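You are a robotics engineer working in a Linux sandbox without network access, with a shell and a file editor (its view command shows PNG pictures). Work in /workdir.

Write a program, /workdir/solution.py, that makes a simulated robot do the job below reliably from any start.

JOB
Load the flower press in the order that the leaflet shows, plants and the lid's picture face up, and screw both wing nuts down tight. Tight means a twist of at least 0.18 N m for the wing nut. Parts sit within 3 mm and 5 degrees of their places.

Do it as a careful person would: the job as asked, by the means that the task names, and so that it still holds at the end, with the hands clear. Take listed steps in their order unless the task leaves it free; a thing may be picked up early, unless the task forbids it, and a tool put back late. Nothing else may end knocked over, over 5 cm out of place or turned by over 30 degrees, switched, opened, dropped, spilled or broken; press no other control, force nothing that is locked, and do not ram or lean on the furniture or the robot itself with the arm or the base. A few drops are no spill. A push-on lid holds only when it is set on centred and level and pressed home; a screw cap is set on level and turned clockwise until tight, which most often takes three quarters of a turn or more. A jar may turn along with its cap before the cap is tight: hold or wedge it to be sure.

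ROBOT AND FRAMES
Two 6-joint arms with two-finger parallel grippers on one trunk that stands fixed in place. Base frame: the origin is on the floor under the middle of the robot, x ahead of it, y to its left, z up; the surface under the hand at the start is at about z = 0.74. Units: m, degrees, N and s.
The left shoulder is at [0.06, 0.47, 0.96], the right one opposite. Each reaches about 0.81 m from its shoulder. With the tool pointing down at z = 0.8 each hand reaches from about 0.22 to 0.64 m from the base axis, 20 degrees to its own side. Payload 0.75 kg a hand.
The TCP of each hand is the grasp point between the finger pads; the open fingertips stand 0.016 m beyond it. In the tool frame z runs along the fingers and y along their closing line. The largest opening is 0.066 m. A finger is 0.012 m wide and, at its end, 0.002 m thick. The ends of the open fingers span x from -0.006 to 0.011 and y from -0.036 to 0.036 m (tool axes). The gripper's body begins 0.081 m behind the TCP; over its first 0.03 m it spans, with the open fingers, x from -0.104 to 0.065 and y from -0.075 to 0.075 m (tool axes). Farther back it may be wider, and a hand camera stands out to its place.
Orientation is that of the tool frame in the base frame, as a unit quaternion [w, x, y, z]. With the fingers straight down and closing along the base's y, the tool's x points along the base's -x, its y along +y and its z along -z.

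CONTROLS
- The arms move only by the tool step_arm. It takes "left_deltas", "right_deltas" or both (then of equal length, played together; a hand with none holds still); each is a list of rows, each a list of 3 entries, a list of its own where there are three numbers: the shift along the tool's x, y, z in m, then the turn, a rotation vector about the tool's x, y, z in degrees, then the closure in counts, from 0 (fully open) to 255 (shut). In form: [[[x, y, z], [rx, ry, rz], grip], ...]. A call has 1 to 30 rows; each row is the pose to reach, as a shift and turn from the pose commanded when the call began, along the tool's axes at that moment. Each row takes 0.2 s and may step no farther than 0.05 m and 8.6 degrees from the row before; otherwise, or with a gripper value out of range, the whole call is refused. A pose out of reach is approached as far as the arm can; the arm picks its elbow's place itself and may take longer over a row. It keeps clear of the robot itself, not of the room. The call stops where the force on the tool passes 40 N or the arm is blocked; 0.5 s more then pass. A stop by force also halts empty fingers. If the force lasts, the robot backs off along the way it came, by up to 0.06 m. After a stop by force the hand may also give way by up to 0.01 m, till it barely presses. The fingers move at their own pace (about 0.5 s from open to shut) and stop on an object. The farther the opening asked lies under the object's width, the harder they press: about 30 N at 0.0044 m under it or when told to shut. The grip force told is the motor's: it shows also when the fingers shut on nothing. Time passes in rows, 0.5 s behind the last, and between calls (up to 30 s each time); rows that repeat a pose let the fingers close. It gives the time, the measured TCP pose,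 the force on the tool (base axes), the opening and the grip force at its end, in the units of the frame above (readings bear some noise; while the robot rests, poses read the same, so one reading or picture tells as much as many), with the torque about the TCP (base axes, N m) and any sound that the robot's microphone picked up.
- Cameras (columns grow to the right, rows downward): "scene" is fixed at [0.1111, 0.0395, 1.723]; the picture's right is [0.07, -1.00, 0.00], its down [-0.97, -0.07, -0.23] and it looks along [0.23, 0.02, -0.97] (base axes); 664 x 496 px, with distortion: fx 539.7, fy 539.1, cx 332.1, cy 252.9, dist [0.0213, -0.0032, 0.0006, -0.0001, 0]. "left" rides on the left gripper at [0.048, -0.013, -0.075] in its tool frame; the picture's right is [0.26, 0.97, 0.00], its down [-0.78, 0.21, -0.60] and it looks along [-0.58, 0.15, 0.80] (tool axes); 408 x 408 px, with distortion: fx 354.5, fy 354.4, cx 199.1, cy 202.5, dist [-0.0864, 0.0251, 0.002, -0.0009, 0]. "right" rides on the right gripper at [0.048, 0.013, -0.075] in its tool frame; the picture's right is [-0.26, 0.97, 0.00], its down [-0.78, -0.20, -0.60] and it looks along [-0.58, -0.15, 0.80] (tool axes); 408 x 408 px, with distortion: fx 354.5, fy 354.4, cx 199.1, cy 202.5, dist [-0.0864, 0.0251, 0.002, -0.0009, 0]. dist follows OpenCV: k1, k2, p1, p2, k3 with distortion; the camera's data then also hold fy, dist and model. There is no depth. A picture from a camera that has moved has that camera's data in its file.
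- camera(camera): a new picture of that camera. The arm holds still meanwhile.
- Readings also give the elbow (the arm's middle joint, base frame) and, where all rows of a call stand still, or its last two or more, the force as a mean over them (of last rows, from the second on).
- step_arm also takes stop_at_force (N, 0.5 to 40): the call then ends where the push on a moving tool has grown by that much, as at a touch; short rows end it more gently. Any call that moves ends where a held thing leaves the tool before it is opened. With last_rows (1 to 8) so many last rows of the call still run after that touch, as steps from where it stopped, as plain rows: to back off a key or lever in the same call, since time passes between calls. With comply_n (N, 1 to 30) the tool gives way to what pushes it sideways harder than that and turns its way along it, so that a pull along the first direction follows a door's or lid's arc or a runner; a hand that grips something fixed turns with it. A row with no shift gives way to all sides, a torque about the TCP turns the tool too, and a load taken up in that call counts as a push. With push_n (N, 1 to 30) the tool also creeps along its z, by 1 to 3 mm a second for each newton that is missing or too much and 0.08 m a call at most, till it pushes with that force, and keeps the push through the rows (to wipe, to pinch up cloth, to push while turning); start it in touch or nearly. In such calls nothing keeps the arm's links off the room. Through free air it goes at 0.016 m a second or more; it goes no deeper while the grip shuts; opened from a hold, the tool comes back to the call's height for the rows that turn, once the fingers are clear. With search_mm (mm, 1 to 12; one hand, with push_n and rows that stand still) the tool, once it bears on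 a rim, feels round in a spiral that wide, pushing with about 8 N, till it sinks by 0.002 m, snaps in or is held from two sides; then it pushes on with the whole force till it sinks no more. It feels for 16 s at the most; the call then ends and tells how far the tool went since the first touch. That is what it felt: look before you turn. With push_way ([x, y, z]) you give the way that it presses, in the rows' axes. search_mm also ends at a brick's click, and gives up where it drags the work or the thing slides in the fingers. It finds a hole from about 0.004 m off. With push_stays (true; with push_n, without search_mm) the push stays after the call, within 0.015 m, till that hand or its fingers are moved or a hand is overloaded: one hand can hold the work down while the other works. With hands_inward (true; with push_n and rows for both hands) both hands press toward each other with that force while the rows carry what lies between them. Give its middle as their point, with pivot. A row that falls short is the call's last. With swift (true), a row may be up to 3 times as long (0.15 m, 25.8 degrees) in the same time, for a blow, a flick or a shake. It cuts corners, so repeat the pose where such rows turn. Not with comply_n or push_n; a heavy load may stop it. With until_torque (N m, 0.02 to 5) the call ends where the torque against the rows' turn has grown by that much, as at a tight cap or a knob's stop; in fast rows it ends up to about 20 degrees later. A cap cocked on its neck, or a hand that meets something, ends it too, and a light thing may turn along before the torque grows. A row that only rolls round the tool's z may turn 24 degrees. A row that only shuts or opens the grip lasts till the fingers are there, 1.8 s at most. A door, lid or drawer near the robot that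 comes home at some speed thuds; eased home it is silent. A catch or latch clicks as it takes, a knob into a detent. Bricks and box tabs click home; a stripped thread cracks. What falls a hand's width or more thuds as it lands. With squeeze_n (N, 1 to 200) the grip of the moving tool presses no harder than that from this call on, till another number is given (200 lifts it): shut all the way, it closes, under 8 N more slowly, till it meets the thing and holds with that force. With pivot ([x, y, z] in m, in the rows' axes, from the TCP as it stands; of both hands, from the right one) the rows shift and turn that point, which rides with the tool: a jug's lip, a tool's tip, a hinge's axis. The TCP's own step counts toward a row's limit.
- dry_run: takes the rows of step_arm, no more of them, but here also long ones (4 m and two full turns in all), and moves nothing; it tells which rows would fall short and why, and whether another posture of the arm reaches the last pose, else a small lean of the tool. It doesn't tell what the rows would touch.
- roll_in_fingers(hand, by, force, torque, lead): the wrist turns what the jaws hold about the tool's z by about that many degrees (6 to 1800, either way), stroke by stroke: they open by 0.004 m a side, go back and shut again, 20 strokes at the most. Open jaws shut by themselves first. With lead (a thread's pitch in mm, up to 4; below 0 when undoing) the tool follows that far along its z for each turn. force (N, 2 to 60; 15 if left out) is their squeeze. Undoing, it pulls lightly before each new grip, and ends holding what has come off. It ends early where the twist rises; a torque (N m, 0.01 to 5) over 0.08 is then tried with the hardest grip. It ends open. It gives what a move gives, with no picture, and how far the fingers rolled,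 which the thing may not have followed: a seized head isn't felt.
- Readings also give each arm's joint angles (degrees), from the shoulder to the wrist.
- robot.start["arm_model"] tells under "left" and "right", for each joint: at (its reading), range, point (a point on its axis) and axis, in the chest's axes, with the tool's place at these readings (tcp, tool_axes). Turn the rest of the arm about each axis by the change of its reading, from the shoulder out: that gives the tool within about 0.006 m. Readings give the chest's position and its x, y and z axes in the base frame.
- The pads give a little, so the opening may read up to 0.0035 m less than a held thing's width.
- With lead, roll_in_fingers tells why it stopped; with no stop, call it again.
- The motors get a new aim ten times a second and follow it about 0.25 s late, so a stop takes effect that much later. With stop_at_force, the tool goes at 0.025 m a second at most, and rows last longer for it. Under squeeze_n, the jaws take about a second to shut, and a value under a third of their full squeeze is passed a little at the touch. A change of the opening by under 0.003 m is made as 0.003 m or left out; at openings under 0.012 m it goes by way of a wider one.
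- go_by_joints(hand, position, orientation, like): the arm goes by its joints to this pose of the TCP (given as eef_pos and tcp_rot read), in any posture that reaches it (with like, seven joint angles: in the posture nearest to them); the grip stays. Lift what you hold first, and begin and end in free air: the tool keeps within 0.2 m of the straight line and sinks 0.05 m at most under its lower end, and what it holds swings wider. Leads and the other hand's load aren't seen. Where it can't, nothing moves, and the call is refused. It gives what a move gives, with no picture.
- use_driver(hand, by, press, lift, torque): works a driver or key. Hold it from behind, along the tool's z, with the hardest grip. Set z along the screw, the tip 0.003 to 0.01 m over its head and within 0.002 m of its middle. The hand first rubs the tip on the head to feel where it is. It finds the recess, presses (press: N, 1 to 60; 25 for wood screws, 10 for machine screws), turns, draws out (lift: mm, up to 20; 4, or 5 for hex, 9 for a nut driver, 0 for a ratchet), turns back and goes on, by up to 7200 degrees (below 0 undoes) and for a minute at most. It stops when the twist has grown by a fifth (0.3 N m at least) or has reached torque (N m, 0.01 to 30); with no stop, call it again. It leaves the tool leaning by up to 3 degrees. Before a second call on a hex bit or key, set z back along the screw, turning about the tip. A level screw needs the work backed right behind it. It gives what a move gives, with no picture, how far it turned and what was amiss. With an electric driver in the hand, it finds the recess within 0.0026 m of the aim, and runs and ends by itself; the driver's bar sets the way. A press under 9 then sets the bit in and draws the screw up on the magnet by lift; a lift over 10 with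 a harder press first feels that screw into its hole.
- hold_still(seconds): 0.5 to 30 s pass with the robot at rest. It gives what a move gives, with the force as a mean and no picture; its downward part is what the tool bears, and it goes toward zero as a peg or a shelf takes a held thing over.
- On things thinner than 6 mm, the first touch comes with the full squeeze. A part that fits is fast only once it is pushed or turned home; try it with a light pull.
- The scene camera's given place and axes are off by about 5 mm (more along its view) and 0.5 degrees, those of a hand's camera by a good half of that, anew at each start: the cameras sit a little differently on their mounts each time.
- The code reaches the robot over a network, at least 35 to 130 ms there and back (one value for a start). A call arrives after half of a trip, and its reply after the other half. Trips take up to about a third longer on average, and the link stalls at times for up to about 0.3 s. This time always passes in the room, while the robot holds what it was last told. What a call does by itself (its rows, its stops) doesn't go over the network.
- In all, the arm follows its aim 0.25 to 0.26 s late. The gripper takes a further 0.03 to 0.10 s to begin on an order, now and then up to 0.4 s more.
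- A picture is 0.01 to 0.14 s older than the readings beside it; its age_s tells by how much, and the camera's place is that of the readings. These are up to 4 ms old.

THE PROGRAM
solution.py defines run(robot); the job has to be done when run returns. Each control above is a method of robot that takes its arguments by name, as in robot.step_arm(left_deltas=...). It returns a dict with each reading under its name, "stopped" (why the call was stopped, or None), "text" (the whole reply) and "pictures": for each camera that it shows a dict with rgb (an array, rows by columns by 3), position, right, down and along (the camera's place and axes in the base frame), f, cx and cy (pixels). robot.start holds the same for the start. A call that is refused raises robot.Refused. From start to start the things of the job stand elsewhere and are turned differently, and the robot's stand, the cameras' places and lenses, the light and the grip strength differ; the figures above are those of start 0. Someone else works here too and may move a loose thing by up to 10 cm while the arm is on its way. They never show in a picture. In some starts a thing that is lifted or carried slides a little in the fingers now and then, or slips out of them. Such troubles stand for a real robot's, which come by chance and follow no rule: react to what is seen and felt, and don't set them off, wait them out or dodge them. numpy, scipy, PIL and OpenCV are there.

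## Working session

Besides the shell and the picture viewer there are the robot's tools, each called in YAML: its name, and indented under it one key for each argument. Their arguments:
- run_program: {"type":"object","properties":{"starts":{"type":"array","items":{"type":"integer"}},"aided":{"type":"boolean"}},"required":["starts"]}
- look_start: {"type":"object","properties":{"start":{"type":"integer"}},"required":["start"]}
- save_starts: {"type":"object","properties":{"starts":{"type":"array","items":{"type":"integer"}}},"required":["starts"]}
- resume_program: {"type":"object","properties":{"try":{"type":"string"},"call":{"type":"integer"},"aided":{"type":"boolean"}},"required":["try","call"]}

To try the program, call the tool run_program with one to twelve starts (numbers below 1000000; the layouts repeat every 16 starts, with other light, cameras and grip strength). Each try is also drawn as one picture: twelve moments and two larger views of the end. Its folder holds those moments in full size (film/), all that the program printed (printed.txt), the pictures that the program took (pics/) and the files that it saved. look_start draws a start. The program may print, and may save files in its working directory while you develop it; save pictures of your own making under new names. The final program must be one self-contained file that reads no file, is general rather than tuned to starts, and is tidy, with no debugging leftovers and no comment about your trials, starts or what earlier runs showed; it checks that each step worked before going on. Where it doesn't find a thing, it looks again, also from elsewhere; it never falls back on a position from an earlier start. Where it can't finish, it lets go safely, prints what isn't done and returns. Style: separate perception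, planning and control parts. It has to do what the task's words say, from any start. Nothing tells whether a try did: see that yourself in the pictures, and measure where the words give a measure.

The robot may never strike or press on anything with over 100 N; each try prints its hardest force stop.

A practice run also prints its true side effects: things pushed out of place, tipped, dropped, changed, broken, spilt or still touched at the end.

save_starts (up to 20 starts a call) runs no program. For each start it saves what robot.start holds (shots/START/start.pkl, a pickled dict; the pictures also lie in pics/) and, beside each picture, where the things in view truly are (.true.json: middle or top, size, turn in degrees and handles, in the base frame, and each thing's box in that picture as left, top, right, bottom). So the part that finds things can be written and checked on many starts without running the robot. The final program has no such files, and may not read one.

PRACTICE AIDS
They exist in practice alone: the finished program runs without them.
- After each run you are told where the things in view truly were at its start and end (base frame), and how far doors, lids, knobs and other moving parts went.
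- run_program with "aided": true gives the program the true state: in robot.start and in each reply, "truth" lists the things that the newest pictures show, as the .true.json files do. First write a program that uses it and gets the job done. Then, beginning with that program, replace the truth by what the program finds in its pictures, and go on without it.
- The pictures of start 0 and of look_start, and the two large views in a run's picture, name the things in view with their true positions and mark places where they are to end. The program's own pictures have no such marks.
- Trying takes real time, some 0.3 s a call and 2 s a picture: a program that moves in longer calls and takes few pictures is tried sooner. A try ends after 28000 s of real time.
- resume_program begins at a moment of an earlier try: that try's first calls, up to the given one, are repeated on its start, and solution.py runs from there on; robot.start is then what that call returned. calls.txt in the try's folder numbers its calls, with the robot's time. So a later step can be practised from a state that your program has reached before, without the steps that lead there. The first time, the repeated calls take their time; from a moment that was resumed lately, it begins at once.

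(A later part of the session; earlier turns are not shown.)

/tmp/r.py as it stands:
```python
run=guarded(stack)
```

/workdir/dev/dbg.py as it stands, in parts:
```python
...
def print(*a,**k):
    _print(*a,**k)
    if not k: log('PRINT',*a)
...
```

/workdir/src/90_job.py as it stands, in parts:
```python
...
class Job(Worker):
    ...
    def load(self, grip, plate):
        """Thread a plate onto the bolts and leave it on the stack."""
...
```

```bash
cd /workdir; cat src/80_skills.py src/90_job.py
```

```text
# ======================================================================================================
# Control II: skills, each of which looks whether it has worked
# ======================================================================================================

SQUEEZE = {"card": 7, "pansy": 4, "fern": 4, "lid": 20, "nut": 15, "hardest": 200}  # N
NUDGE = spread((1.5, 1.5, 0.05), (0.05, 0.05, 0.8))  # how far a lying thing may move unseen
SLIP = spread(1.2, 2)  # and a held one
STILL = np.zeros(6)


class Worker:
    """Looks around, and takes things up and puts them down."""

    def __init__(self, robot):
        self.rig = Rig(robot)
        self.scene, self.arms = self.rig.scene, self.rig.arms
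        self.origins = {}  # for each hand that holds something, the tool's pose at which it may let go

    def watch(self, cameras, doubts):
        self.scene.follow([self.rig.view(name) for name in cameras], doubts)

    def park(self, side):
        goal = parking_posture(self.scene, side)
        if np.abs(goal - self.arms[side].hand.q).max() > 4 * DEG:
            self.arms[side].travel(goal)

    def face(self, side, points, distances, elevations, liking=None):
        """Bring a hand's camera to a place from which it sees some points. Tells whether there is such a place."""
        goal = viewpoint(Room(self.scene, side), points, distances, elevations, liking)
        if goal is not None:
            self.arms[side].travel(goal)
        return goal is not None

    def find_kit(self):
        """Look for the kit from the scene camera, and else from the hands."""
        for camera in ("scene",) + SIDES:
            if camera in SIDES:
                self.face(camera, ring(0.3, 12, BOARD_Z) + [*WORK_MIDDLE, 0], (0.45, 0.5, 0.55), (55, 65, 75))
            view = self.rig.view(camera)
            if self.scene.find_kit(view):
                self.scene.find_resting_plates(self.scene.sight(view))
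            if camera in SIDES:
                self.park(camera)
            if self.scene.board:
                return
        raise Trouble("the flower press is not to be seen")

    def survey(self, scatter=0.0):
        """Find everything afresh, from several places; scatter shifts these places at random."""
        scene, sights = self.scene, []

        def look(camera):
            view = self.rig.view(camera)
            if scene.register(view) or not scene.vague(view.camera):
                sights.append(scene.sight(view))

        for side in SIDES:
            self.park(side)
        if not scene.board:
            self.find_kit()
        look("scene")
        for side in SIDES:
            for points, distances, elevations in survey_views(scene, side, scatter):
                if self.face(side, points, distances, elevations):
                    look(side)
            self.park(side)
        scene.find_press(sights)
        if len(scene.stack) < len(LEAFLET_ORDER):
            scene.find_plates(sights)
        scene.find_nuts(sights)

    def examine(self, nut):
        """Look at a nut closely, from two sides."""
        spot = apply(nut.pose(), NUT.middle)
        side = min(SIDES, key=lambda side: self.scene.hands[side].distance(spot))
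        self.park(OTHER[side])
        sights = []

        def apart(camera):
            return sum(-0.5 * abs(np.arccos(camera[:3, 2] @ sight.to_camera[2, :3] * 0.999) - 0.8) for sight in sights)

        for elevations in ((35, 45), (45, 60, 75)):
            if (self.face(side, spot + ring(0.02, 8), (0.17, 0.21, 0.26), elevations, apart)
                    or self.face(side, spot + ring(0.02, 8), (0.3, 0.36), (35, 50, 65), apart)):
                view = self.rig.view(side)
                self.scene.register(view, without=[nut])
                sights.append(self.scene.sight(view))
        self.scene.examine_nut(nut, sights)
        self.rig.look(side)

    def review_press(self, side):
        """Stand back and find the press again, which may have turned or slid."""
        scene = self.scene
        self.face(side, apply(scene.base.pose(), BASE.rim), (0.26, 0.32, 0.38), (45, 60))
        views = [self.rig.view(camera) for camera in (side, "scene")]
        for view in views:
            scene.register(view, without=scene.press())
        if not scene.find_press([scene.sight(view) for view in views]):
            raise Trouble("the press is not where it was")

    def reach_for(self, thing, grip):
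        """Bring the open fingers around a thing, looking at it on the way down."""
        arm, moving = self.arms[grip.side], self.scene.base if thing.holder else thing
        self.park(OTHER[grip.side])
        arm.go_to(raised(thing.pose() @ grip.tool, 0.045))
        arm.set_gap(min(grip.width + LEEWAY, OPEN_GAP))
        self.watch([grip.side, "scene"], {moving: NUDGE})
        arm.move(raised(thing.pose() @ grip.tool, 0.020))
        self.watch([grip.side], {moving: 0.3 * NUDGE})
        arm.move(raised(thing.pose() @ grip.tool, 0.005), 0.004)
        arm.settle(thing.pose() @ grip.tool)
        self.rig.look(grip.side)

    def clasp(self, grip, squeeze):
        self.origins[grip.side] = self.arms[grip.side].hand.pose()
        self.arms[grip.side].set_gap(0, squeeze)
        self.check_hold(grip)

    def check_hold(self, grip):
        if abs(self.arms[grip.side].hand.gap - grip.width) > 0.004:
            raise Trouble("the %s hand does not hold what it should" % grip.side)

    def let_go(self, grip):
        self.arms[grip.side].set_gap(min(grip.width + 0.016, OPEN_GAP))
        self.origins.pop(grip.side, None)

    def take(self, thing, grip):
        """Lift a loose thing, and see how it sits in the fingers."""
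        arm = self.arms[grip.side]
        self.reach_for(thing, grip)
        self.clasp(grip, SQUEEZE[thing.kind])
        thing.put(thing.pose(), spread(2, 6) if thing.kind == "nut" else spread(1.5, 2), arm.hand)
        self.rig.look(grip.side)
        arm.rise(0.045)
        self.check_hold(grip)
        self.watch([grip.side], {thing: SLIP})

    def set_down(self, thing, grip):
        """Lower a held thing until it touches the floor at its goal, and leave it there."""
        arm = self.arms[grip.side]
        arm.go_to(raised(grip.goal @ inverse(thing.local()), 0.04))
        self.check_hold(grip)
        self.watch([grip.side], {thing: SLIP})
        tool = raised(grip.goal @ inverse(thing.local()), MM)
        arm.move(raised(tool, 0.008))
        arm.settle(tool, 2 * MM)
        self.let_go(grip)
        thing.put(grip.goal, spread(3, 10) if thing.kind == "nut" else spread((2, 2, 0.3), (0.3, 0.2, 1.5)))
        arm.rise()
        arm.set_gap(OPEN_GAP)

    def hold_over_bolts(self, thing, grip, place, bores):
        """Bring the bores of a held thing right over the bolts, while the other hand watches.

        The place is the thing's pose in the base's frame when it is level with the bolts' tips.
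        """
        scene, arm, cameras = self.scene, self.arms[grip.side], [OTHER[grip.side], grip.side]

        def tool(height):
            return raised(scene.base.pose() @ place, height) @ inverse(thing.local())

        if np.linalg.norm((tool(0) - arm.hand.pose())[:3, 3]) > 0.02:
            arm.go_to(tool(0.02))
            if not self.face(cameras[0], *watching_view(thing, scene.base.pose() @ place)):
                raise Trouble("the bolts cannot be watched")
        self.check_hold(grip)
        self.watch(cameras, {scene.base: NUDGE, thing: SLIP})
        arm.move(tool(0.007))
        for attempt in range(6):
            arm.home_in(tool(0.0035), apply(thing.local(), bores))
            self.watch(cameras, {thing: 0.25 * SLIP})
            if np.abs(self.misses(thing, place, bores)[:, :2]).max() < (0.5 + 0.1 * attempt) * MM:
                return
        raise Trouble("the %s does not come to rest over the bolts" % thing.kind)

    def misses(self, thing, place, bores):
        return apply(inverse(self.scene.base.pose()) @ thing.pose(), bores) - apply(place, bores)

    def recover(self):
        """Put back whatever is in the hands, open them and take them up."""
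        for side, arm in self.arms.items():
            origin = self.origins.pop(side, None)
            steps = [arm.rise, lambda: arm.go_to(raised(origin, 0.04)), lambda: arm.move(raised(origin, 0.002), 0.004)]
            away = origin is not None and np.linalg.norm((origin - arm.hand.pose())[:3, 3]) > 0.008
            opened = arm.hand.gap + 0.016 if arm.hand.gap > 0.003 else 0.0
            steps = steps * bool(away and opened) + [lambda: arm.set_gap(opened), arm.rise, lambda: arm.set_gap(OPEN_GAP)]
            for step in steps:
                try:
                    step()
                except Trouble as trouble:
                    print("While letting go:", trouble)
            self.scene.pieces = [thing for thing in self.scene.pieces if thing.holder is not arm.hand]


# ======================================================================================================
# The job
# ======================================================================================================

PITCH = 0.001
SNUG = 0.1  # the growth of the twist, in N m, at which a nut has come down
TIGHT = 0.29  # the twist beyond that of free running to which a nut is tightened; the job asks for 0.18
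LAST_ROLL = -90 * DEG  # the wrist's roll at the end of a stroke
TRIALS = np.array([(0, 0), (0, -0.9), (0, 0.9), (-0.8, 0), (0.8, 0)]) * MM  # where to try a plate, off the bolts
PATIENCE = 12


class Job(Worker):
    """Loads the press and closes it, one checked step at a time."""

    def __init__(self, robot):
        super().__init__(robot)
        self.turning, self.examined = None, set()
        self.running_twist = {side: [0.06] for side in SIDES}

    def left_to_do(self):
        """What is not done yet, in the leaflet's order."""
        scene = self.scene
        steps = ["put on the %s" % kind for kind in LEAFLET_ORDER[len(scene.stack):]]
        steps += ["tighten the %s wing nut" % SIDES[bolt] for bolt in (0, 1) if not self.is_tight(bolt)]
        return steps + ["put the press back in its place"] * bool(scene.board and not self.press_at(np.eye(4)))

    def is_tight(self, bolt):
        return bool(self.scene.tight) and self.scene.nut_on(bolt) in self.scene.tight

    def press_at(self, place):
        off = inverse(self.scene.kit() @ place) @ self.scene.base.pose()
        return np.linalg.norm(off[:2, 3]) < 1.6 * MM and abs(heading(off)) < 1.5 * DEG

    def work(self):
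        """Go on until all is done. After a mishap: let go, look around afresh, and carry on from there."""
        for mishaps in range(PATIENCE):
            try:
                self.examined.clear()
                self.survey(scatter=0.04 * bool(mishaps))
                for _ in range(40):
                    if not self.left_to_do():
                        return
                    self.step()
            except Trouble as trouble:
                print("Trying again, as", trouble)
                self.recover()

    def step(self):
        if len(self.scene.stack) < len(LEAFLET_ORDER):
            self.step_plates()
        elif len(self.scene.tight) < 2:
            self.step_nuts()
        else:
            self.slide_press(np.eye(4))

    # ---------------------------------------------------------------------------------------------- plates

    def step_plates(self):
        """Load the next plate, or clear the way for it."""
        scene, kind = self.scene, LEAFLET_ORDER[len(self.scene.stack)]
        on_press = intruders(scene, BASE, scene.top().pose())
        if on_press and on_press[-1].kind == kind and scene.seat(on_press[-1]):
            return
        plates = [plate for plate in on_press or scene.loose(kind) if plate.kind == kind]
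        grips = [(plan_load(scene, plate), plate) for plate in plates if not intruders(scene, plate.shape, plate.pose())]
        if any(grip for grip, _ in grips):
            return self.load(*min((entry for entry in grips if entry[0]), key=lambda entry: entry[0].cost))
        in_the_way = [thing for plate in plates for thing in intruders(scene, plate.shape, plate.pose(), 0.015)]
        askew = [plate for plate in scene.loose(*PLATES) if not on_rest(scene, plate)]
        for thing in on_press + in_the_way + plates + sorted(askew, key=lambda plate: -plate.pose()[2, 3]):
            if self.put_aside(thing):
                return self.survey()
        raise Trouble("the %s is %s" % (kind, "out of reach" if plates else "not to be seen"))

    def put_aside(self, thing):
        """Move a thing out of the way. Tells whether there is a way to do so."""
        if thing.kind == "nut":
            self.examine(thing)
            return self.move_nut(thing, SIDES[0])
        grip = None if intruders(self.scene, thing.shape, thing.pose()) else plan_put_aside(self.scene, thing)
        if grip:
            self.take(thing, grip)
            self.set_down(thing, grip)
        return bool(grip)

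    def load(self, grip, plate):
        """Thread a plate onto the bolts and leave it on the stack."""
        scene, arm, cameras = self.scene, self.arms[grip.side], [OTHER[grip.side], grip.side]
        seat, fall = inverse(scene.base.pose()) @ grip.goal, BOLT_Z - BASE_Z - scene.stack_height()
        place = raised(seat, fall)
        self.take(plate, grip)
        for x, y in TRIALS:
            self.hold_over_bolts(plate, grip, shift(x, y) @ place, HOLES)
            arm.slide(-(0.004 + self.misses(plate, place, HOLES)[:, 2].mean()) * UP, 0.002)
            self.watch(cameras, {plate: SLIP, scene.base: 0.4 * NUDGE})
            misses = self.misses(plate, place, HOLES)
            if misses[:, 2].max() < -1.2 * MM and np.abs(misses[:, :2]).max() < 2 * MM:
                break
            arm.slide(0.010 * UP)
        else:
            raise Trouble("the %s does not go onto the bolts" % plate.kind)
        room_for_fingers = max(-apply(grip.tool, FINGERTIP)[2] - plate.shape.thickness + 0.003, 0.002)
        arm.slide(min(room_for_fingers - fall - misses[:, 2].mean(), 0) * UP, 0.003)
        self.let_go(grip)
        plate.put(scene.base.pose() @ seat, SEATED, scene.base)
        arm.rise()
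        self.watch(cameras, {plate: STILL, scene.base: NUDGE})
        if not scene.seat(plate):
            raise Trouble("the %s does not lie flat on the stack" % plate.kind)

    # ------------------------------------------------------------------------------------------------ nuts

    def step_nuts(self):
        """Stand the loose nuts up for their bolts; then put the next one on and screw it down."""
        scene = self.scene
        self.turning = self.turning or plan_turning(scene)
        for nut in scene.loose("nut"):
            if nut not in self.examined:
                self.examined.add(nut)
                return self.examine(nut)
        bare = [bolt for bolt in (0, 1) if not scene.nut_on(bolt)]
        if len(scene.loose("nut")) < len(bare):
            raise Trouble("a wing nut is not to be seen")
        nuts = dict(zip(bare, match_nuts(scene, [self.turning[bolt][0] for bolt in bare])))
        for bolt, nut in nuts.items():
            if not plan_nut_pick(scene, nut, self.turning[bolt][0]):
                if not self.move_nut(nut, self.turning[bolt][0]):
                    raise Trouble("a wing nut is out of reach")
                return None
        bolt = next(bolt for bolt in sorted((0, 1), key=lambda bolt: bolt in bare) if not self.is_tight(bolt))
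        side, place = self.turning[bolt]
        if bolt_reach(scene, bolt, side, scene.base.pose()) > TURNING_REACH + 0.005:
            return self.slide_press(place)
        if bolt in bare:
            self.start_nut(nuts[bolt], bolt, side)
        return self.screw_down(bolt, side)

    def move_nut(self, nut, turner):
        """One pick and place toward having a nut upright for the hand that is to turn it. Tells if there is one."""
        grip = plan_nut_move(self.scene, nut, turner)
        if grip:
            self.take(nut, grip)
            room = Room(self.scene, grip.side, other_arm=False)
            goals = upright_goals(room, turner, 28) if slant(grip.goal) < 45 * DEG else [(0, grip.goal)]
            grip = next(set_downs(room, [Grip(grip.side, inverse(nut.local()), None, grip.width)], goals), None)
            if not grip:
                raise Trouble("a wing nut has turned in the fingers")
            self.set_down(nut, grip)
            self.examined.discard(nut)
        return bool(grip)

    def start_nut(self, nut, bolt, side):
        """Put a nut on its bolt, and turn it under a light push until the thread has taken."""
        scene, arm, bore = self.scene, self.arms[side], np.zeros((1, 3))
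        grip = plan_nut_pick(scene, nut, side)
        self.take(nut, grip)
        place = plan_nut_start(scene, nut, bolt, side)
        for _ in range(4):
            self.hold_over_bolts(nut, grip, place, bore)
            arm.slide(-(0.003 + self.misses(nut, place, bore)[0, 2]) * UP, 0.0015)
            self.watch([OTHER[side], side], {nut: SLIP, scene.base: 0.4 * NUDGE})
            if np.linalg.norm(self.misses(nut, place, bore)[0, :2]) < 1.2 * MM:
                break
            arm.slide(0.008 * UP)
        else:
            raise Trouble("the nut does not go onto its bolt")
        self.park(OTHER[side])
        arm.swing(arm.hand.q[5] - LAST_ROLL, apply(arm.hand.pose(), FINGERTIP) - PITCH / 2 * UP, 4 * DEG, push=0.004)
        self.check_hold(grip)
        pose = nut.pose()
        self.let_go(grip)
        scene.mount(nut, bolt, pose)

    def grip_wings(self, nut, side):
        """Bring the open fingers around the wings of a nut on its bolt, with the wrist wound back."""
        arm = self.arms[side]
        grip = plan_wound_grip(self.scene, nut, side)
        if np.linalg.norm(apply(arm.hand.pose(), FINGERTIP) - nut.pose()[:3, 3]) > 0.015:
            self.reach_for(nut, grip)
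        else:
            self.watch([side], {self.scene.base: 1.5 * NUDGE, nut: STILL})
            goal = nut.pose() @ grip.tool
            arm.swing(arm.hand.q[5] - arm.postures([goal])[0][5], apply(goal, FINGERTIP), 7 * DEG)
        self.watch([side], {self.scene.base: 0.3 * NUDGE, nut: STILL})
        error = twist_to(nut.pose() @ grip.tool, arm.hand.pose())
        if np.linalg.norm(error[:3]) > 1.5 * MM or abs(error[5]) > 3 * DEG:
            arm.settle(nut.pose() @ grip.tool)
        return grip

    def screw_down(self, bolt, side):
        """Turn a nut down stroke by stroke until it is tight."""
        scene, arm, nut = self.scene, self.arms[side], self.scene.nut_on(bolt)
        for _ in range(24):
            grip = self.grip_wings(nut, side)
            self.clasp(grip, SQUEEZE["nut"])
            in_hand = inverse(arm.hand.pose()) @ nut.pose()
            tight = self.stroke(side) and self.tighten(grip)
            self.check_hold(grip)
            pose = arm.hand.pose() @ in_hand
            self.let_go(grip)
            pose[2, 3] = nut.pose()[2, 3] - PITCH / 2
            scene.mount(nut, bolt, pose)
            if tight:
                arm.rise()
                arm.set_gap(OPEN_GAP)
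                self.review_press(side)
                scene.mount(nut, bolt, pose)
                self.watch([side], {nut: spread((0, 0, 1), (0, 0, 3))})
                if nut.local()[2, 3] > scene.stack_height() + 2 * MM:
                    raise Trouble("the nut binds before it is down")
                return scene.tight.append(nut)
        raise Trouble("the nut does not get tight")

    def stroke(self, side):
        """Turn the held nut as far as the wrist goes. Tells whether it has begun to resist."""
        arm = self.arms[side]
        try:
            arm.swing(arm.hand.q[5] - LAST_ROLL, apply(arm.hand.pose(), FINGERTIP) - PITCH / 2 * UP, 4 * DEG,
                      until_torque=SNUG)
        except Stopped:
            return True
        self.running_twist[side].append(arm.twist())
        return arm.twist() > np.median(self.running_twist[side]) + SNUG

    def tighten(self, grip):
        """Turn the held nut on in small steps, with the hardest grip. Tells whether the twist was reached."""
        arm = self.arms[grip.side]
        arm.set_gap(0, SQUEEZE["hardest"])
        free, gap, twists = np.median(self.running_twist[grip.side]), arm.hand.gap, [0.0]
        while arm.hand.q[5] > -160 * DEG and arm.hand.gap > gap - 0.5 * MM and len(twists) < 40:
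            arm.roll(4 * DEG)
            twists.append(arm.twist() - free)
            if np.mean(twists[-2:]) > TIGHT:
                return True
        return False

    def slide_press(self, place):
        """Take the press by its lid and slide it toward a place in the kit's frame, straightening it first."""
        scene, lid = self.scene, self.scene.stack[-1]
        grip = plan_slide(scene, scene.kit() @ place)
        if not grip:
            raise Trouble("the press is out of reach")
        arm = self.arms[grip.side]
        self.reach_for(lid, grip)
        self.clasp(grip, 1.5 * SQUEEZE["lid"])
        self.origins.pop(grip.side)
        x, y = apply(inverse(scene.kit()), scene.base.pose()[:3, 3])[:2]
        straight, end = scene.kit() @ shift(x, np.clip(y, -LANE, LANE)), grip.goal @ inverse(lid.local())
        tool = inverse(scene.base.pose()) @ arm.hand.pose()
        for pose in (straight, end):
            arm.move(raised(pose @ tool, MM), 0.005)
            scene.move_press(arm.hand.pose() @ inverse(tool), 3)
        arm.settle(end @ tool, 0.8 * MM)
        scene.move_press(arm.hand.pose() @ inverse(tool), 2)
        self.let_go(grip)
        arm.rise()
        self.review_press(grip.side)


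def run(robot):
    job = Job(robot)
    job.work()
    for side in SIDES:
        try:
            job.park(side)
        except Trouble as trouble:
            print("While clearing the hands:", trouble)
    left = job.left_to_do()
    print("Not done: %s." % "; ".join(left) if left else "The press is loaded and both wing nuts are tight.")
```

```bash
cd /workdir; cat src/57_plan_nuts.py; cat dev/dbg.py dev/r.py dev/build.sh
```

```text
# ======================================================================================================
# Planning III: how to stand a nut up, which hand turns it, and where the press stands for that
# ======================================================================================================

WINGS_WIDTH, HUB_WIDTH, LEEWAY = 0.040, 0.012, 0.010
TURNING_REACH = 0.575  # up to here, seen from above, a hand works well straight down
LANE = 0.030  # so far the press can slide toward either row of rests


def pad_margin(points):
    """How far points of the tool frame lie inside the rim of the finger pads."""
    back = FINGERTIP[2] - points[..., 2]
    return np.minimum(back, 0.00575 + 0.18 * back - np.abs(points[..., 0] - FINGERTIP[0]))


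def tool_axes(closing, lean):
    along = rotation(closing * lean) @ unit(closing * closing[2] - UP)
    return np.c_[np.cross(closing, along), closing, along]


def tip_grip(room, pose, axes):
    """A tool pose that closes on both wing tips of a nut, as well inside the pads as the floor lets it."""
    tips, across = apply(pose, NUT.TIPS), unit(np.cross(axes[:, 1], UP))
    down = unit(axes[:, 1] * axes[2, 1] - UP)
    offsets = np.array([a * across + d * down for a in range(-8, 9) for d in np.arange(0, 9, 0.25)]) * MM
    origins = tips.mean(0) - axes @ FINGERTIP + offsets
    ends = [(x, side * (WINGS_WIDTH / 2 + y), 0.016) for x in (-0.002, 0.0095) for side in (-1, 1)
            for y in (0, LEEWAY / 2 + 0.002)]
    corners = (origins[:, None] + ends @ axes.T).reshape(-1, 3)
    clear = (corners[:, 2] - floor(room.slabs, corners, MM)).reshape(len(origins), -1).min(1) > 0.3 * MM
    margins = np.where(clear, pad_margin((tips - origins[:, None]) @ axes).min(1), -1)
    best = (np.minimum(margins, 0.0055) - 0.01 * np.linalg.norm(offsets, axis=1)).argmax()
    return frame(axes, origins[best]), margins[best]


def workable(room, tool, width):
    """The cost of working at a tool pose with the fingers a little wider than this, or None if that cannot be."""
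    postures = working_postures(room.hand, tool, 0.04)
    if postures and room.fits(postures[0], width + LEEWAY, 0.1 * MM) and room.fits(postures[1], width + LEEWAY):
        return 0.5 * room.hand.kinematics.strain(postures[0]) + (slant(tool @ DOWN) / (35 * DEG)) ** 2
    return None


def wing_grips(room, pose):
    """Workable grips on a nut's wing tips."""
    grips, wings = [], pose[:3, 0]
    slope = np.arcsin(wings[2])
    slopes = {slope - np.clip(slope, -ease, ease) for ease in (0, 7 * DEG, 14 * DEG)} if abs(slope) > 4 * DEG else {0}
    for sign, lean in itertools.product((1, -1), range(-54, 55, 6)):
        closings = [sign * (np.cos(s) * unit(wings * [1, 1, 0]) + np.sin(s) * UP) for s in slopes]
        tool, margin = max((tip_grip(room, pose, tool_axes(c, lean * DEG)) for c in closings), key=lambda g: g[1])
        cost = workable(room, tool, WINGS_WIDTH) if margin > -0.3 * MM else None
        if cost is not None:
            grips.append(Grip(room.side, inverse(pose) @ tool, None, WINGS_WIDTH, cost + 2 / (1 + margin / MM)))
    return grips


def hub_grips(room, pose):
    """Workable grips on a nut's hub: on its flanks if it stands; if it lies, on its two ends above the wings."""
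    standing = slant(pose) < 10 * DEG
    closing, width = (pose[:3, 1], HUB_WIDTH + 0.004) if standing else (pose[:3, 2], HUB_WIDTH)
    grips = []
    for sign, lean in itertools.product((1, -1), range(-40, 41, 10)) if abs(closing[2]) < 0.55 else ():
        axes = tool_axes(sign * closing, lean * DEG)
        fingertip = apply(pose, (0, 0, HUB_WIDTH / 2)) + (0.001 if standing else -0.003) * axes[:, 2]
        tool = frame(axes, fingertip - axes @ FINGERTIP)
        cost = workable(room, tool, width)
        if cost is not None and (standing or abs(axes[:, 0] @ pose[:3, 1]) < 0.35):
            grips.append(Grip(room.side, inverse(pose) @ tool, None, width, cost + 4))
    return grips


def free_spots(room):
    """Level places, beside the lane of the press, where a nut has room around it."""
    others = [thing.pose()[:3, 3] for thing in room.scene.loose("nut") if thing not in room.ignore]
    spots = []
    for x, y in itertools.product((-0.2, -0.14, -0.085, 0, 0.085, 0.14, 0.2), (-0.21, -0.175, -0.131, -0.087)):
        around = apply(room.scene.kit(), np.r_[[[x, y, 0]], ring(0.0125, 8) + [x, y, 0]])
        heights = floor(room.slabs, around)
        level = np.ptp(heights) < 0.5 * MM and heights[0] < REST_Z + 0.5 * MM
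        if level and floor(room.slabs, around, 0.008).max() < heights[0] + 0.5 * MM:
            spot = np.r_[around[0, :2], heights[0]]
            if all(np.linalg.norm(other - spot) > 0.06 for other in others):
                spots.append(spot)
    return spots


def resting_on(spot, attitude):
    """The pose of a nut in this attitude that just touches the floor, with its middle over a spot."""
    middle = attitude[:3, :3] @ NUT.middle
    return frame(attitude[:3, :3], spot - [middle[0], middle[1], apply(attitude, NUT.corners)[:, 2].min()])


def upright_goals(room, turner, most):
    """Upright poses for a nut, each with its cost; best are those in reach of the hand that is to turn it.

    A nut that leans a little drops onto its foot, so leans of up to most degrees are allowed.
    """
    goals = []
    for spot in free_spots(room):
        reach, narrow = room.scene.hands[turner].distance(spot), spot[2] > BOARD_Z + MM
        cost = 2 * abs(reach - 0.42) + (3 + 20 * (reach - TURNING_REACH)) * (reach > TURNING_REACH - 0.015)
        for yaw, lean in itertools.product(range(0, 360, 15), range(-most, most + 1, 7)):
            attitude = turn(z=yaw * DEG) @ turn(x=lean * DEG)
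            goals.append((cost + (lean / (8 if narrow else 12)) ** 2 + narrow, resting_on(spot, attitude)))
    return goals


def lying_goals(room, turner):
    """Poses of a nut lying on its hub, each with its cost; best point their wings to the hand that is to turn it."""
    goals, hand = [], room.scene.hands[turner]
    for spot, yaw in itertools.product(free_spots(room), range(0, 360, 30)):
        pose = resting_on(spot, turn(z=yaw * DEG) @ turn(x=90 * DEG))
        toward = pose[:3, 2] @ unit((hand.kinematics.shoulder - spot) * [1, 1, 0])
        if spot[2] < BOARD_Z + MM:
            goals.append((6 * abs(hand.distance(spot) - 0.48) + 1 - toward, pose))
    return goals


def set_downs(room, grips, goals):
    """For each goal that can be reached, the cheapest of some grips on a nut with that goal; the cheapest first."""
    costs, poses = np.array([cost for cost, _ in goals]), np.array([pose for _, pose in goals]).reshape(-1, 4, 4)
    palm, arm, pairs = np.vstack([solid.corners for solid in PALM]), room.hand.kinematics, []
    for grip in grips:
        tools = poses @ grip.tool
        corners = palm @ tools[:, :3, :3].transpose(0, 2, 1) + tools[:, None, :3, 3]
        wrists = tools[:, :3, :3] @ arm.wrist_in_tool + tools[:, :3, 3]
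        hopeful = ((corners[..., 2].min(1) > TABLE_Z + 0.005) & (TRUNK[0][0].distance(corners).min(1) > 0)
                   & (np.linalg.norm(wrists - arm.shoulder, axis=1) < arm.upper + arm.fore))
        leans = np.arccos(np.clip(-tools[:, 2, 2], -1, 1))
        pairs += [(grip.cost + costs[i] + (leans[i] / (35 * DEG)) ** 2, grip, i) for i in np.flatnonzero(hopeful)]
    reached = set()
    for cost, grip, i in sorted(pairs, key=lambda pair: pair[0]):
        tool = raised(poses[i] @ grip.tool, MM)
        if i not in reached and room.hand.posture(tool, margin=1.0) is not None \
                and workable(room, tool, grip.width) is not None:
            reached.add(i)
            yield Grip(room.side, grip.tool, poses[i], grip.width, cost)


def plan_nut_move(scene, nut, turner):
    """The next pick and place on the way to having a nut upright for the hand that is to turn it, or None.

    A nut that cannot be stood up well from where it lies is first laid where, and how, it can.
    """
    rooms = [Room(scene, side, ignore=[nut], other_arm=False) for side in SIDES]

    def moves(pose, goals):
        return heapq.merge(*[set_downs(room, wing_grips(room, pose) + hub_grips(room, pose), goals) for room in rooms],
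                           key=lambda grip: grip.cost)

    upright = upright_goals(rooms[0], turner, 21)
    direct = next(moves(nut.pose(), upright), None)
    for grip in () if direct else itertools.islice(moves(nut.pose(), lying_goals(rooms[0], turner)), 30):
        spot = np.r_[apply(grip.goal, NUT.middle)[:2], apply(grip.goal, NUT.corners)[:, 2].min()]
        at_rest = [resting_on(spot, frame(grip.goal[:3, :3]) @ turn(x=6 * DEG) @ turn(z=roll * DEG)) for roll in (11, -11)]
        if all(next(moves(pose, upright), None) for pose in at_rest):
            return grip
    return direct or next(moves(nut.pose(), upright_goals(rooms[0], turner, 28)), None)


def turning_grips(side):
    """The two grips from straight above on the wing tips of an upright nut."""
    return [Grip(side, shift(z=0.005) @ turn(z=yaw) @ DOWN @ frame(origin=-FINGERTIP), width=WINGS_WIDTH)
            for yaw in (np.pi / 2, -np.pi / 2)]


def plan_nut_pick(scene, nut, side):
    """The grip with which a hand takes a loose nut to a bolt; None unless it stands upright beside the lane."""
    room, pose = Room(scene, side, ignore=[nut], other_arm=False), nut.pose()
    if slant(pose) > 6 * DEG or abs(apply(inverse(scene.kit()), pose[:3, 3])[1]) < 0.075:
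        return None
    costs = [(workable(room, pose @ grip.tool, grip.width), grip) for grip in turning_grips(side)]
    return min((entry for entry in costs if entry[0] is not None), key=lambda entry: entry[0], default=(0, None))[1]


def match_nuts(scene, sides):
    """Loose nuts for these hands to turn, one each: ready ones if there are any, else the nearest."""
    def cost(nuts):
        return sum(scene.hands[side].distance(nut.pose()[:3, 3]) + (not plan_nut_pick(scene, nut, side))
                   for side, nut in zip(sides, nuts))

    return min(itertools.permutations(scene.loose("nut"), len(sides)), key=cost)


def plan_nut_start(scene, nut, bolt, side):
    """The pose of a held nut on a bolt's tip, in the base's frame, at which the wrist is wound well back."""
    def cost(place):
        q = scene.hands[side].posture(scene.base.pose() @ place @ inverse(nut.local()))
        return np.inf if q is None else abs(q[5] - 135 * DEG)

    return min((shift(*HOLES[bolt, :2], BOLT_Z - BASE_Z) @ turn(z=yaw * DEG) for yaw in range(0, 360, 10)), key=cost)


def plan_wound_grip(scene, nut, side):
    """The grip on a nut that leaves the wrist the longer stroke."""
    def roll(grip):
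        q = scene.hands[side].posture(nut.pose() @ grip.tool)
        return -np.inf if q is None else q[5]

    return max(turning_grips(side), key=roll)


def bolt_reach(scene, bolt, side, base):
    return scene.hands[side].distance(apply(base, HOLES[bolt]))


def plan_turning(scene):
    """For each bolt the hand that turns its nut, and the place in the kit's frame where the press stands meanwhile."""
    places = sorted((shift(x, y) for x in np.arange(-13, 14) * 0.01 for y in (0, -LANE / 2, -LANE)),
                    key=lambda place: np.linalg.norm(place[:3, 3]))

    def excess(bolt, side, place):
        slid = place is not places[0]
        return max(bolt_reach(scene, bolt, side, scene.kit() @ place) - TURNING_REACH + 0.015 * slid, 0)

    def cost(bolts, side, place):
        return np.linalg.norm(place[:3, 3]) + 20 * sum(excess(bolt, side, place) for bolt in bolts)

    options = list(itertools.product(SIDES, places))
    apart = [min(options, key=lambda option: cost([bolt], *option)) for bolt in (0, 1)]
    return [min(options, key=lambda option: cost([0, 1], *option))] * 2 if apart[0][0] == apart[1][0] else apart


def plan_slide(scene, goal):
    """A grip on the lid that slides the press toward a pose, as far as one hand can, or None."""
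    lid, start = scene.stack[-1], scene.base.pose()
    for share in (1, 0.5):
        end = nudged(start, twist_to(goal, start) * [share, share, 0, 0, 0, 1])
        grip = plan_carry(scene, lid, [end @ lid.local()], ignore=[scene.base] + scene.stack)
        if grip:
            return grip
    return None


# ---------------- debugging aids
import pickle, time, traceback
np.set_printoptions(precision=1, suppress=True, linewidth=200)
KIND={'corrugated card':'card','pansy blotter':'pansy','fern blotter':'fern','flower press lid':'lid','wing nut':'nut','flower press base':'base'}
def md(t): return t/spread(1,1)
DBG=dict(n=0,truth=None,calls=0,save=True,depth=0,t=0)
def log(*a):
    with open('log.txt','a') as f: print('%4d %4.0f'%(DBG['calls'],DBG['t']),' '*DBG['depth'],*a,file=f)
_print=print
def print(*a,**k):
    _print(*a,**k)
    if not k: log('PRINT',*a)
def draw(view,fit=None,sc=2):
    im=cv2.resize((255*(view.image[:,:,::-1]/255)**.75).astype(np.uint8),None,fx=sc,fy=sc,interpolation=cv2.INTER_CUBIC)
    for e in (fit.edges if fit else []):
        if not len(e.points): continue
        u=view.project(apply(e.thing.pose(),e.points))
        for q,o in zip(u,fit.agreeing[e.thing]): cv2.circle(im,tuple(np.round(((q+.5)*sc-.5)*16).astype(int)),14,(255,255,0) if o else (255,0,255),-1,cv2.LINE_AA,4)
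    return im
def _view(self,name):
    r=self.robot.camera(camera=name);DBG['calls']+=1;t=r.get('truth');DBG['truth']=(t['things'] if isinstance(t,dict) else t) or []
    if DBG.get('rec') is not None: DBG['rec'].append(dict(cam=name,pic=r['pictures'][name],q={s:h.q for s,h in self.scene.hands.items()},gap={s:h.gap for s,h in self.scene.hands.items()},truth=DBG['truth']))
    v=View(r['pictures'][name],self.scene.cameras[name]);v.name=name;DBG['n']+=1;v.n=DBG['calls'];v.truth=DBG['truth'];return v
Rig.view=_view
_call=Rig.call
def call(self,name,**a):
    DBG['calls']+=1;r=_call(self,name,**a);DBG['t']=r['time_s'];return r
Rig.call=call
def vs_truth(sc,things,T):
    out=[];b=[t for t in T if t['name']=='flower press board']
    off=np.r_[np.array(b[0]['centre'][:2])-sc.board.pose()[:2,3],0] if b else DBG.get('off',np.zeros(3));DBG['off']=off
    for p in things:
        c=apply(p.pose(),NUT.middle if p.kind=='nut' else (0,0,.011) if p.kind=='base' else (0,0,-p.shape.thickness/2))+off
        C=[t for t in T if KIND.get(t['name'])==p.kind]
        if not C: continue
        t=min(C,key=lambda t:np.linalg.norm(t['centre']-c))
        out.append('%s%s y%.0f t%.0f/%d'%(p.kind,((c-t['centre'])/MM).round().astype(int),wrapped(heading(p.pose())-t['yaw']*DEG,np.pi)/DEG,slant(p.pose())/DEG,t['tilt']))
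    return ' '.join(out)
_reg=Scene.register
def reg(self,view,*a,**k):
    f=_reg(self,view,*a,**k)
    log('pic',view.name,'FAILED' if f is None else '%.2f %d | '%f.share()+' '.join('%s %d/%d'%(t.kind,*c) for t,c in f.support.items() if c[1]>14 and t.kind not in('rest','board')))
    if DBG['save']: cv2.imwrite('v%04d_%s.jpg'%(view.n,view.name),draw(view,f,1.5),[cv2.IMWRITE_JPEG_QUALITY,85])
    return f
Scene.register=reg
_follow=Scene.follow
def follow(self,views,doubts):
    try: _follow(self,views,doubts)
    finally:
        if views[0].truth: log('  vs',vs_truth(self,doubts,[t for v in views for t in v.truth]))
Scene.follow=follow
class _P(pickle.Pickler):
    def persistent_id(self,o):
        for k,v in _SH.items():
            if o is v: return k
        if isinstance(o,type) and globals().get(o.__name__) is o and o.__module__==Scene.__module__: return o.__name__
_SH=dict(NUT=NUT,BASE=BASE,BOARD=BOARD,REST=REST,**{'PLATES["%s"]'%k:v for k,v in PLATES.items()})
class _U(pickle.Unpickler):
    def persistent_load(self,k): return eval(k,globals())
def dump(job,name):
    with open(name+'.pkl','wb') as f: _P(f).dump((job.scene,{s:(a.command,a.bias,a.closure) for s,a in job.arms.items()},{k:v for k,v in job.__dict__.items() if k not in('rig','scene','arms')},DBG['calls']))
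def short(a):
    if isinstance(a,Thing): return '%s@%s'%(a.kind,(a.pose()[:3,3]/MM).round().astype(int))+(' t%.0f'%(slant(a.pose())/DEG))
    if isinstance(a,Grip): return 'grip(%s w%.0f lean%.0f x%.0f c%.1f)'%(a.side,a.width/MM,slant(a.tool@DOWN)/DEG,apply(a.tool,FINGERTIP)[0]/MM,a.cost)+('->%s t%.0f lean%.0f'%((a.goal[:3,3]/MM).round().astype(int),slant(a.goal)/DEG,slant(a.goal@a.tool@DOWN)/DEG) if a.goal is not None else '')
    if isinstance(a,np.ndarray): return str(a[:3,3]/MM) if a.shape==(4,4) else ''
    return str(a) if isinstance(a,(str,int,float,bool,np.bool_)) else ''
def traced(cls,*names):
    for name in names:
        def wrap(fn,name):
            def f(self,*a,**k):
                log(name.upper(),*[short(x) for x in a]);DBG['depth']+=2
                try: r=fn(self,*a,**k)
                except Trouble as e:
                    log('!!',str(e)[:200]);raise
                finally: DBG['depth']-=2
                if name in('survey','examine'):
                    log('=>',*[short(p) for p in [self.scene.base]+self.scene.pieces if p not in self.scene.stack and (name=='survey' or p is a[0])])
                    if DBG['truth']: log('  vs',vs_truth(self.scene,[p for p in self.scene.pieces if p not in self.scene.stack and (name=='survey' or p is a[0])],DBG.get('scene_truth',[])if name=='survey' else DBG['truth']))
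                if name in('_search','seat','stroke','tighten','find_press'): log('->',r)
                return r
            return f
        setattr(cls,name,wrap(getattr(cls,name),name))
traced(Worker,'survey','examine','take','set_down','hold_over_bolts','recover')
traced(Job,'load','move_nut','start_nut','screw_down','stroke','tighten','slide_press','put_aside')
traced(Scene,'_search','seat','find_press')
_survey=Worker.survey
def survey(self,*a,**k):
    name='survey%04d'%DBG['calls'];dump(self,name);DBG['rec']=[]
    try: _survey(self,*a,**k)
    finally: pickle.dump(DBG['rec'],open(name+'_views.pkl','wb'));DBG['rec']=None
Worker.survey=survey
_f2=Scene._fit_to
def _ft(self,sights,things):
    r=_f2(self,sights,things)
    if len(things)==1 and things[0] not in self.pieces: log('pic cand',short(things[0]),'share %.2f'%r)
    return r
Scene._fit_to=_ft
_v2=Rig.view
def _view2(self,name):
    v=_v2(self,name)
    if name=='scene': DBG['scene_truth']=v.truth
    return v
Rig.view=_view2
_misses=Worker.misses
def misses(self,*a):
    m=_misses(self,*a);log('miss',m.ravel()/MM);return m
Worker.misses=misses
_twist=Arm.twist
def twist(self):
    t=_twist(self)
    if DBG.get('tw')!=DBG['calls']: DBG['tw']=DBG['calls'];log('twist %.2f roll %.0f gap %.1f'%(t,self.hand.q[5]/DEG,self.hand.gap/MM),self.rig.reply[self.side+'_ft_force'])
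    return t
Arm.twist=twist
_step=Job.step
def step(self):
    dump(self,'s%04d'%DBG['calls']);t0=time.time();_step(self)
Job.step=step
_send=Arm.send
def send(self,poses,**o):
    try: _send(self,poses,**o)
    finally:
        r=self.rig.reply;extra=' '.join(l for l in r['text'].split('\n') if not (l.startswith('stops so far') and not r['stopped']) and not l.startswith(('left_','right_','time_s','chest','left joints allow','right joints allow')))[:300]
        with open('moves.txt','a') as f: f.write('%d %s n%d q %s cmd-q %s F %s gap %.1f %s\n'%(DBG['calls'],self.side[0],len(poses),self.hand.q/DEG,(self.kinematics.posture(poses[-1])-self.hand.q)/DEG,r[self.side+'_ft_force'],self.hand.gap*1000,extra))
        if extra.strip(): log('TEXT',extra[:200])
Arm.send=send
_run=run
def run(robot):
    t0=time.time()
    try: _run(robot)
    except Exception: print(traceback.format_exc()[-900:])
    print('calls',DBG['calls'],'robot s %.0f'%DBG['t'],'real s %.0f'%(time.time()-t0))
def resume_from(path):
    def init(self,robot):
        self.rig=rig=Rig.__new__(Rig);rig.robot=robot;rig.scene,A,rest,DBG['calls']=_U(open(path,'rb')).load();rig.reply=robot.start;rig.arms={s:Arm(rig,s) for s in SIDES}
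        for s,a in rig.arms.items(): a.command,a.bias,a.closure=A[s]
        self.scene,self.arms=rig.scene,rig.arms;self.__dict__.update(rest);keep=set(self.examined);survey=Job.survey
        def once(self,*a,**k): Job.survey=survey;self.examined|=keep
        Job.survey=once
    Job.__init__=init
resume_from('/workdir/runs/029_start6/s0500.pkl')
#!/bin/bash
# usage: build.sh [extra dev files...]
cd /workdir; cat src/*.py "$@" > solution.py; python3 -c "import ast;ast.parse(open('/workdir/solution.py').read())" && wc -l solution.py
```

```bash
cd /workdir; cat dev/env.py; sed -n 1,60p dev/n1.py; ls runs | tail -20; cat shots/1/pics/000_scene.true.json | head -c 2500
```

```text
import glob,pickle,sys,time,os
import numpy as np
for f in sorted(glob.glob('/workdir/src/*.py')): exec(compile(open(f).read(),f,'exec'))
np.set_printoptions(precision=2,suppress=True,linewidth=220)
KIND={'corrugated card':'card','pansy blotter':'pansy','fern blotter':'fern','flower press lid':'lid'}
def things_of(t): return t['things'] if isinstance(t,dict) else t
def data(s): return pickle.load(open(glob.glob(f'/workdir/runs/011_start{s}/data.pkl')[0],'rb'))
STARTS=[0,1,2,4,5,6,8,9,13,14,15,40]
def draw(view,fit=None,sc=2,box=None):
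    im=cv2.resize((255*(view.image[:,:,::-1]/255)**.75).astype(np.uint8),None,fx=sc,fy=sc,interpolation=cv2.INTER_CUBIC)
    for e in (fit.edges if fit else []):
        if not len(e.points): continue
        u=view.project(apply(e.thing.pose(),e.points));ok=e.found&(abs(e.misses(view.camera.pose(),e.thing.pose()))<1)
        for q,o in zip(u,ok): cv2.circle(im,tuple(np.round(((q+.5)*sc-.5)*16).astype(int)),14,(255,255,0) if o else (255,0,255),-1,cv2.LINE_AA,4)
    return im
def sheet(ims,cols,out='/workdir/view/m.png'):
    H=max(i.shape[0] for i in ims);W=max(i.shape[1] for i in ims);M=np.zeros(((len(ims)+cols-1)//cols*H,cols*W,3),np.uint8)
    for k,i in enumerate(ims): M[k//cols*H:k//cols*H+i.shape[0],k%cols*W:k%cols*W+i.shape[1]]=i
    cv2.imwrite(out,M)
def md(t): return t/spread(1,1)
class _U(pickle.Unpickler):
    def persistent_load(self,k): return eval(k,globals())
def load(p): return _U(open(p,'rb')).load()
exec(open('/workdir/dev/env.py').read())
import json
def layout(s):
    st=pickle.load(open(f'/workdir/shots/{s}/start.pkl','rb'));T=json.load(open(f'/workdir/shots/{s}/pics/000_scene.true.json'))['things']
    sc=Scene(st);b=[t for t in T if t['name']=='flower press base'][0];pose=shift(*b['centre'][:2],BASE_Z)@turn(z=-np.pi/2)
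    sc.board=Thing(sc.belief,pose@BOARD_PLACE,spread(1,1),shape=BOARD,kind='board');ob=inverse(BOARD_PLACE)
    sc.base=Thing(sc.belief,ob,spread(1,1),sc.board,BASE,'base');sc.fixtures=[sc.board,sc.base]+[Thing(sc.belief,ob@p,None,sc.board,REST,'rest') for p in REST_PLACES]
    return sc,T
def stacked(s):
    sc,T=layout(s)
    for k in LEAFLET_ORDER: assert sc.seat(sc._add(k,sc.kit()@shift(z=sc.stack_height()+PLATES[k].thickness),spread(1,1)))
    return sc,[t for t in T if t['name']=='wing nut']
if __name__=='__main__':
 if sys.argv[1]=='turn':
  for s in range(16):
    sc,_=stacked(s);P=plan_turning(sc);out=str(s)
    for b,(side,pl) in enumerate(P):
        out+=' | %s %s r%.3f'%(side[0],pl[:2,3],bolt_reach(sc,b,side,sc.kit()@pl))
        if pl[:2,3].any():
            g=plan_slide(sc,sc.kit()@pl);out+=' NONE' if g is None else ' (%s lean%.0f x%.0f %s)'%(g.side[0],slant(g.tool@DOWN)/DEG,apply(g.tool,FINGERTIP)[0]/MM,(inverse(sc.kit())@g.goal)[:2,3])
    print(out)
 else:
  for s,N in pickle.load(open('/workdir/dev/nutposes.pkl','rb'))[:-2]:
    sc,_=stacked(s);c=apply(N,NUT.corners);d=(floor(sc.slabs(),c)-c[:,2]).max();N=raised(N,d if abs(d)<.002 else 0)
    P=plan_turning(sc);turner=P[int(N[1,3]<sc.kit()[1,3])][0]
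    n=sc._add('nut',N,spread(1,1));out='%d tilt %d %s:'%(s,slant(N)/DEG,turner[0]);t0=time.time()
    for k in range(4):
        if plan_nut_pick(sc,n,turner): out+=' OK';break
        g=plan_nut_move(sc,n,turner)
        if g is None: out+=' NONE';break
        out+=' | %s w%d m%.1f pick %d place %d rest %d %s'%(g.side[0],g.width*1000,pad_margin(apply(inverse(g.tool),NUT.TIPS)).min()*1000,slant(n.pose()@g.tool@DOWN)/DEG,slant(g.goal@g.tool@DOWN)/DEG,slant(g.goal)/DEG,((inverse(sc.kit())@g.goal)[:3,3]*1000).round())
        spot=np.r_[apply(g.goal,NUT.middle)[:2],apply(g.goal,NUT.corners)[:,2].min()]
        n.put(resting_on(spot,turn(z=heading(g.goal)) if slant(g.goal)<.6 else frame(g.goal[:3,:3])@turn(x=np.sign(g.goal[2,1])*6*DEG)@turn(z=11*DEG)),spread(1,1))
    print(out,'%.1fs'%(time.time()-t0))
019_start6
020_start6
021_start6
022_start6
023_start6
024_start6
025_start6
026_start6
027_start6
028_start6
029_start6
030_start6
031_start6
032_start6
033_start1
033_start2
033_start4
033_start5
033_start6
033_start8
{"time_s": 0.0, "things": [{"name": "flower press base", "centre": [0.505, 0.155, 0.769], "size": [0.2, 0.064, 0.046], "yaw": -90.0, "tilt": 0, "foot_top_z": [0.746, 0.792], "box": [284, 188, 389, 259]}, {"name": "corrugated card", "centre": [0.33, 0.27, 0.757], "size": [0.18, 0.056, 0.004], "yaw": -89.0, "tilt": 0, "foot_top_z": [0.755, 0.759], "box": [186, 227, 283, 298]}, {"name": "pansy blotter", "centre": [0.33, 0.04, 0.756], "size": [0.18, 0.056, 0.002], "yaw": -91.0, "tilt": 0, "foot_top_z": [0.755, 0.757], "box": [289, 287, 380, 363]}, {"name": "corrugated card", "centre": [0.418, 0.27, 0.757], "size": [0.18, 0.056, 0.004], "yaw": -91.0, "tilt": 0, "foot_top_z": [0.755, 0.759], "box": [216, 191, 309, 261]}, {"name": "fern blotter", "centre": [0.418, 0.04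, 0.756], "size": [0.18, 0.056, 0.002], "yaw": -89.0, "tilt": 0, "foot_top_z": [0.755, 0.757], "box": [315, 250, 390, 300]}, {"name": "corrugated card", "centre": [0.59, 0.27, 0.757], "size": [0.18, 0.056, 0.004], "yaw": -89.0, "tilt": 0, "foot_top_z": [0.755, 0.759], "box": [284, 135, 356, 190]}, {"name": "flower press lid", "centre": [0.59, 0.04, 0.761], "size": [0.18, 0.056, 0.012], "yaw": -91.0, "tilt": 0, "foot_top_z": [0.755, 0.767], "box": [363, 179, 458, 242]}, {"name": "wing nut", "centre": [0.429, 0.397, 0.747], "size": [0.04, 0.016, 0.021], "yaw": -40.0, "tilt": 96, "foot_top_z": [0.734, 0.76], "box": [204, 185, 223, 200]}, {"name": "wing nut", "centre": [0.495, 0.001, 0.753], "size": [0.04, 0.016, 0.021], "yaw": -77.0, "tilt": 96, "foot_top_z": [0.74, 0.766], "box": [392, 257, 412, 272]}, {"name": "flower press board", "centre": [0.455, 0.155, 0.747], "size": [0.47, 0.36, 0.015], "yaw": -90.0, "tilt": 0, "foot_top_z": [0.74, 0.755], "box": [171, 128, 471, 387]}, {"name": "flower press leaflet", "centre": [0.74, 0.155, 0.873], "size": [0.42, 0.193, 0.265], "yaw": -90.0, "tilt": 0, "foot_top_z": [0.74, 1.005], "box": [292, -1, 550, 218]}]}
```

```bash
cd /workdir; python3 - <<'E'
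import json
for s in range(16):
    T=json.load(open(f'shots/{s}/pics/000_scene.true.json'))['things']
    b=[t for t in T if t['name']=='flower press base'][0]
    out='%2d base %.3f %.3f |'%(s,*b['centre'][:2])
    for t in T:
        if t['name'] in('flower press lid',): out+=' lid %s yaw %.0f tilt %d |'%(t['centre'],t['yaw'],t['tilt'])
    for t in T:
        if t['name'] in('pansy blotter','fern blotter','corrugated card'): out+=' %s(%.0f,%.0f,%.0f y%.0f t%d)'%(t['name'][0],(t['centre'][0]-b['centre'][0])*1000,(t['centre'][1]-b['centre'][1])*1000,t['centre'][2]*1000,t['yaw']+90,t['tilt'])
    print(out)
E
```

```text
 0 base 0.455 0.105 | lid [0.332, 0.013, 0.763] yaw 58 tilt 0 | c(-175,115,757 y1 t0) p(-175,-115,756 y-1 t0) c(-87,115,757 y-1 t0) f(-87,-115,756 y1 t0) c(85,115,757 y2 t0)
 1 base 0.505 0.155 | lid [0.59, 0.04, 0.761] yaw -91 tilt 0 | c(-175,115,757 y1 t0) p(-175,-115,756 y-1 t0) c(-87,115,757 y-1 t0) f(-87,-115,756 y1 t0) c(85,115,757 y1 t0)
 2 base 0.505 0.055 | lid [0.59, -0.06, 0.761] yaw -91 tilt 0 | c(-175,115,757 y1 t0) p(-175,-115,756 y-1 t0) c(-87,115,757 y-1 t0) f(-87,-115,756 y1 t0) c(85,115,757 y1 t0)
 3 base 0.455 0.105 | lid [0.54, -0.01, 0.761] yaw -91 tilt 0 | c(-175,115,757 y1 t0) p(-175,-115,756 y-1 t0) c(-87,115,757 y-1 t0) f(-87,-115,756 y1 t0) c(85,115,757 y1 t0)
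 4 base 0.555 0.055 | lid [0.429, -0.068, 0.763] yaw 93 tilt 0 | c(-175,115,757 y1 t0) p(-175,-115,756 y-1 t1) c(-87,115,757 y-1 t0) f(-87,-115,756 y1 t0) c(85,115,757 y2 t0)
 5 base 0.455 0.155 | lid [0.369, -0.03, 0.761] yaw 93 tilt 10 | c(-175,115,757 y1 t0) p(-175,-115,756 y-1 t0) c(-87,115,757 y-2 t0) f(-87,-116,766 y1 t10) c(85,115,757 y1 t0)
 6 base 0.505 0.205 | lid [0.59, 0.09, 0.761] yaw -91 tilt 0 | c(-175,115,757 y1 t0) p(-175,-115,756 y-1 t0) c(-87,115,757 y-1 t0) f(-87,-115,756 y1 t0) c(85,115,757 y1 t0)
 7 base 0.505 0.105 | lid [0.368, -0.004, 0.763] yaw 123 tilt 0 | c(-175,115,757 y1 t0) p(-175,-115,756 y-1 t0) c(-87,115,757 y-1 t0) f(-87,-115,756 y1 t0) c(85,115,757 y2 t0)
 8 base 0.501 0.112 | lid [0.372, -0.108, 0.756] yaw 29 tilt 9 | c(-174,117,757 y1 t0) p(-176,-114,765 y-1 t8) c(-86,116,757 y-2 t0) f(-87,-115,765 y1 t9) c(86,115,757 y1 t0)
 9 base 0.505 0.055 | lid [0.59, -0.06, 0.761] yaw -91 tilt 0 | c(-175,115,757 y1 t0) p(-175,-115,756 y-1 t0) c(-87,115,757 y-1 t0) f(-87,-115,756 y1 t0) c(85,115,757 y1 t0)
10 base 0.455 0.105 | lid [0.54, -0.01, 0.761] yaw -91 tilt 0 | c(-175,115,757 y1 t0) p(-175,-115,756 y-1 t0) c(-87,115,757 y-1 t0) f(-87,-115,756 y1 t0) c(85,115,757 y1 t0)
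11 base 0.505 0.055 | lid [0.59, -0.06, 0.761] yaw -91 tilt 0 | c(-175,115,757 y1 t0) p(-175,-115,756 y-1 t0) c(-87,115,757 y-1 t0) f(-87,-115,756 y1 t0) c(85,115,757 y1 t0)
12 base 0.500 0.074 | lid [0.404, -0.075, 0.763] yaw 1 tilt 0 | c(-175,115,757 y1 t0) p(-175,-115,756 y-1 t0) c(-87,115,757 y-1 t0) f(-87,-115,756 y1 t0) c(85,116,757 y2 t0)
13 base 0.505 0.055 | lid [0.373, -0.149, 0.758] yaw -168 tilt 10 | c(-175,115,757 y1 t0) p(-175,-117,767 y-1 t10) c(-87,115,757 y-2 t0) f(-87,-115,767 y1 t10) c(85,115,757 y1 t0)
14 base 0.455 0.205 | lid [0.451, -0.005, 0.752] yaw 65 tilt 0 | c(-175,115,757 y1 t0) p(-175,-115,756 y-1 t0) c(-87,115,757 y-1 t0) f(-87,-115,756 y1 t0) c(85,115,757 y1 t0)
15 base 0.555 0.205 | lid [0.418, 0.103, 0.763] yaw 179 tilt 0 | c(-175,115,757 y1 t0) p(-175,-115,756 y-1 t0) c(-87,115,757 y-1 t0) f(-87,-115,756 y1 t0) c(85,115,757 y2 t0)
```

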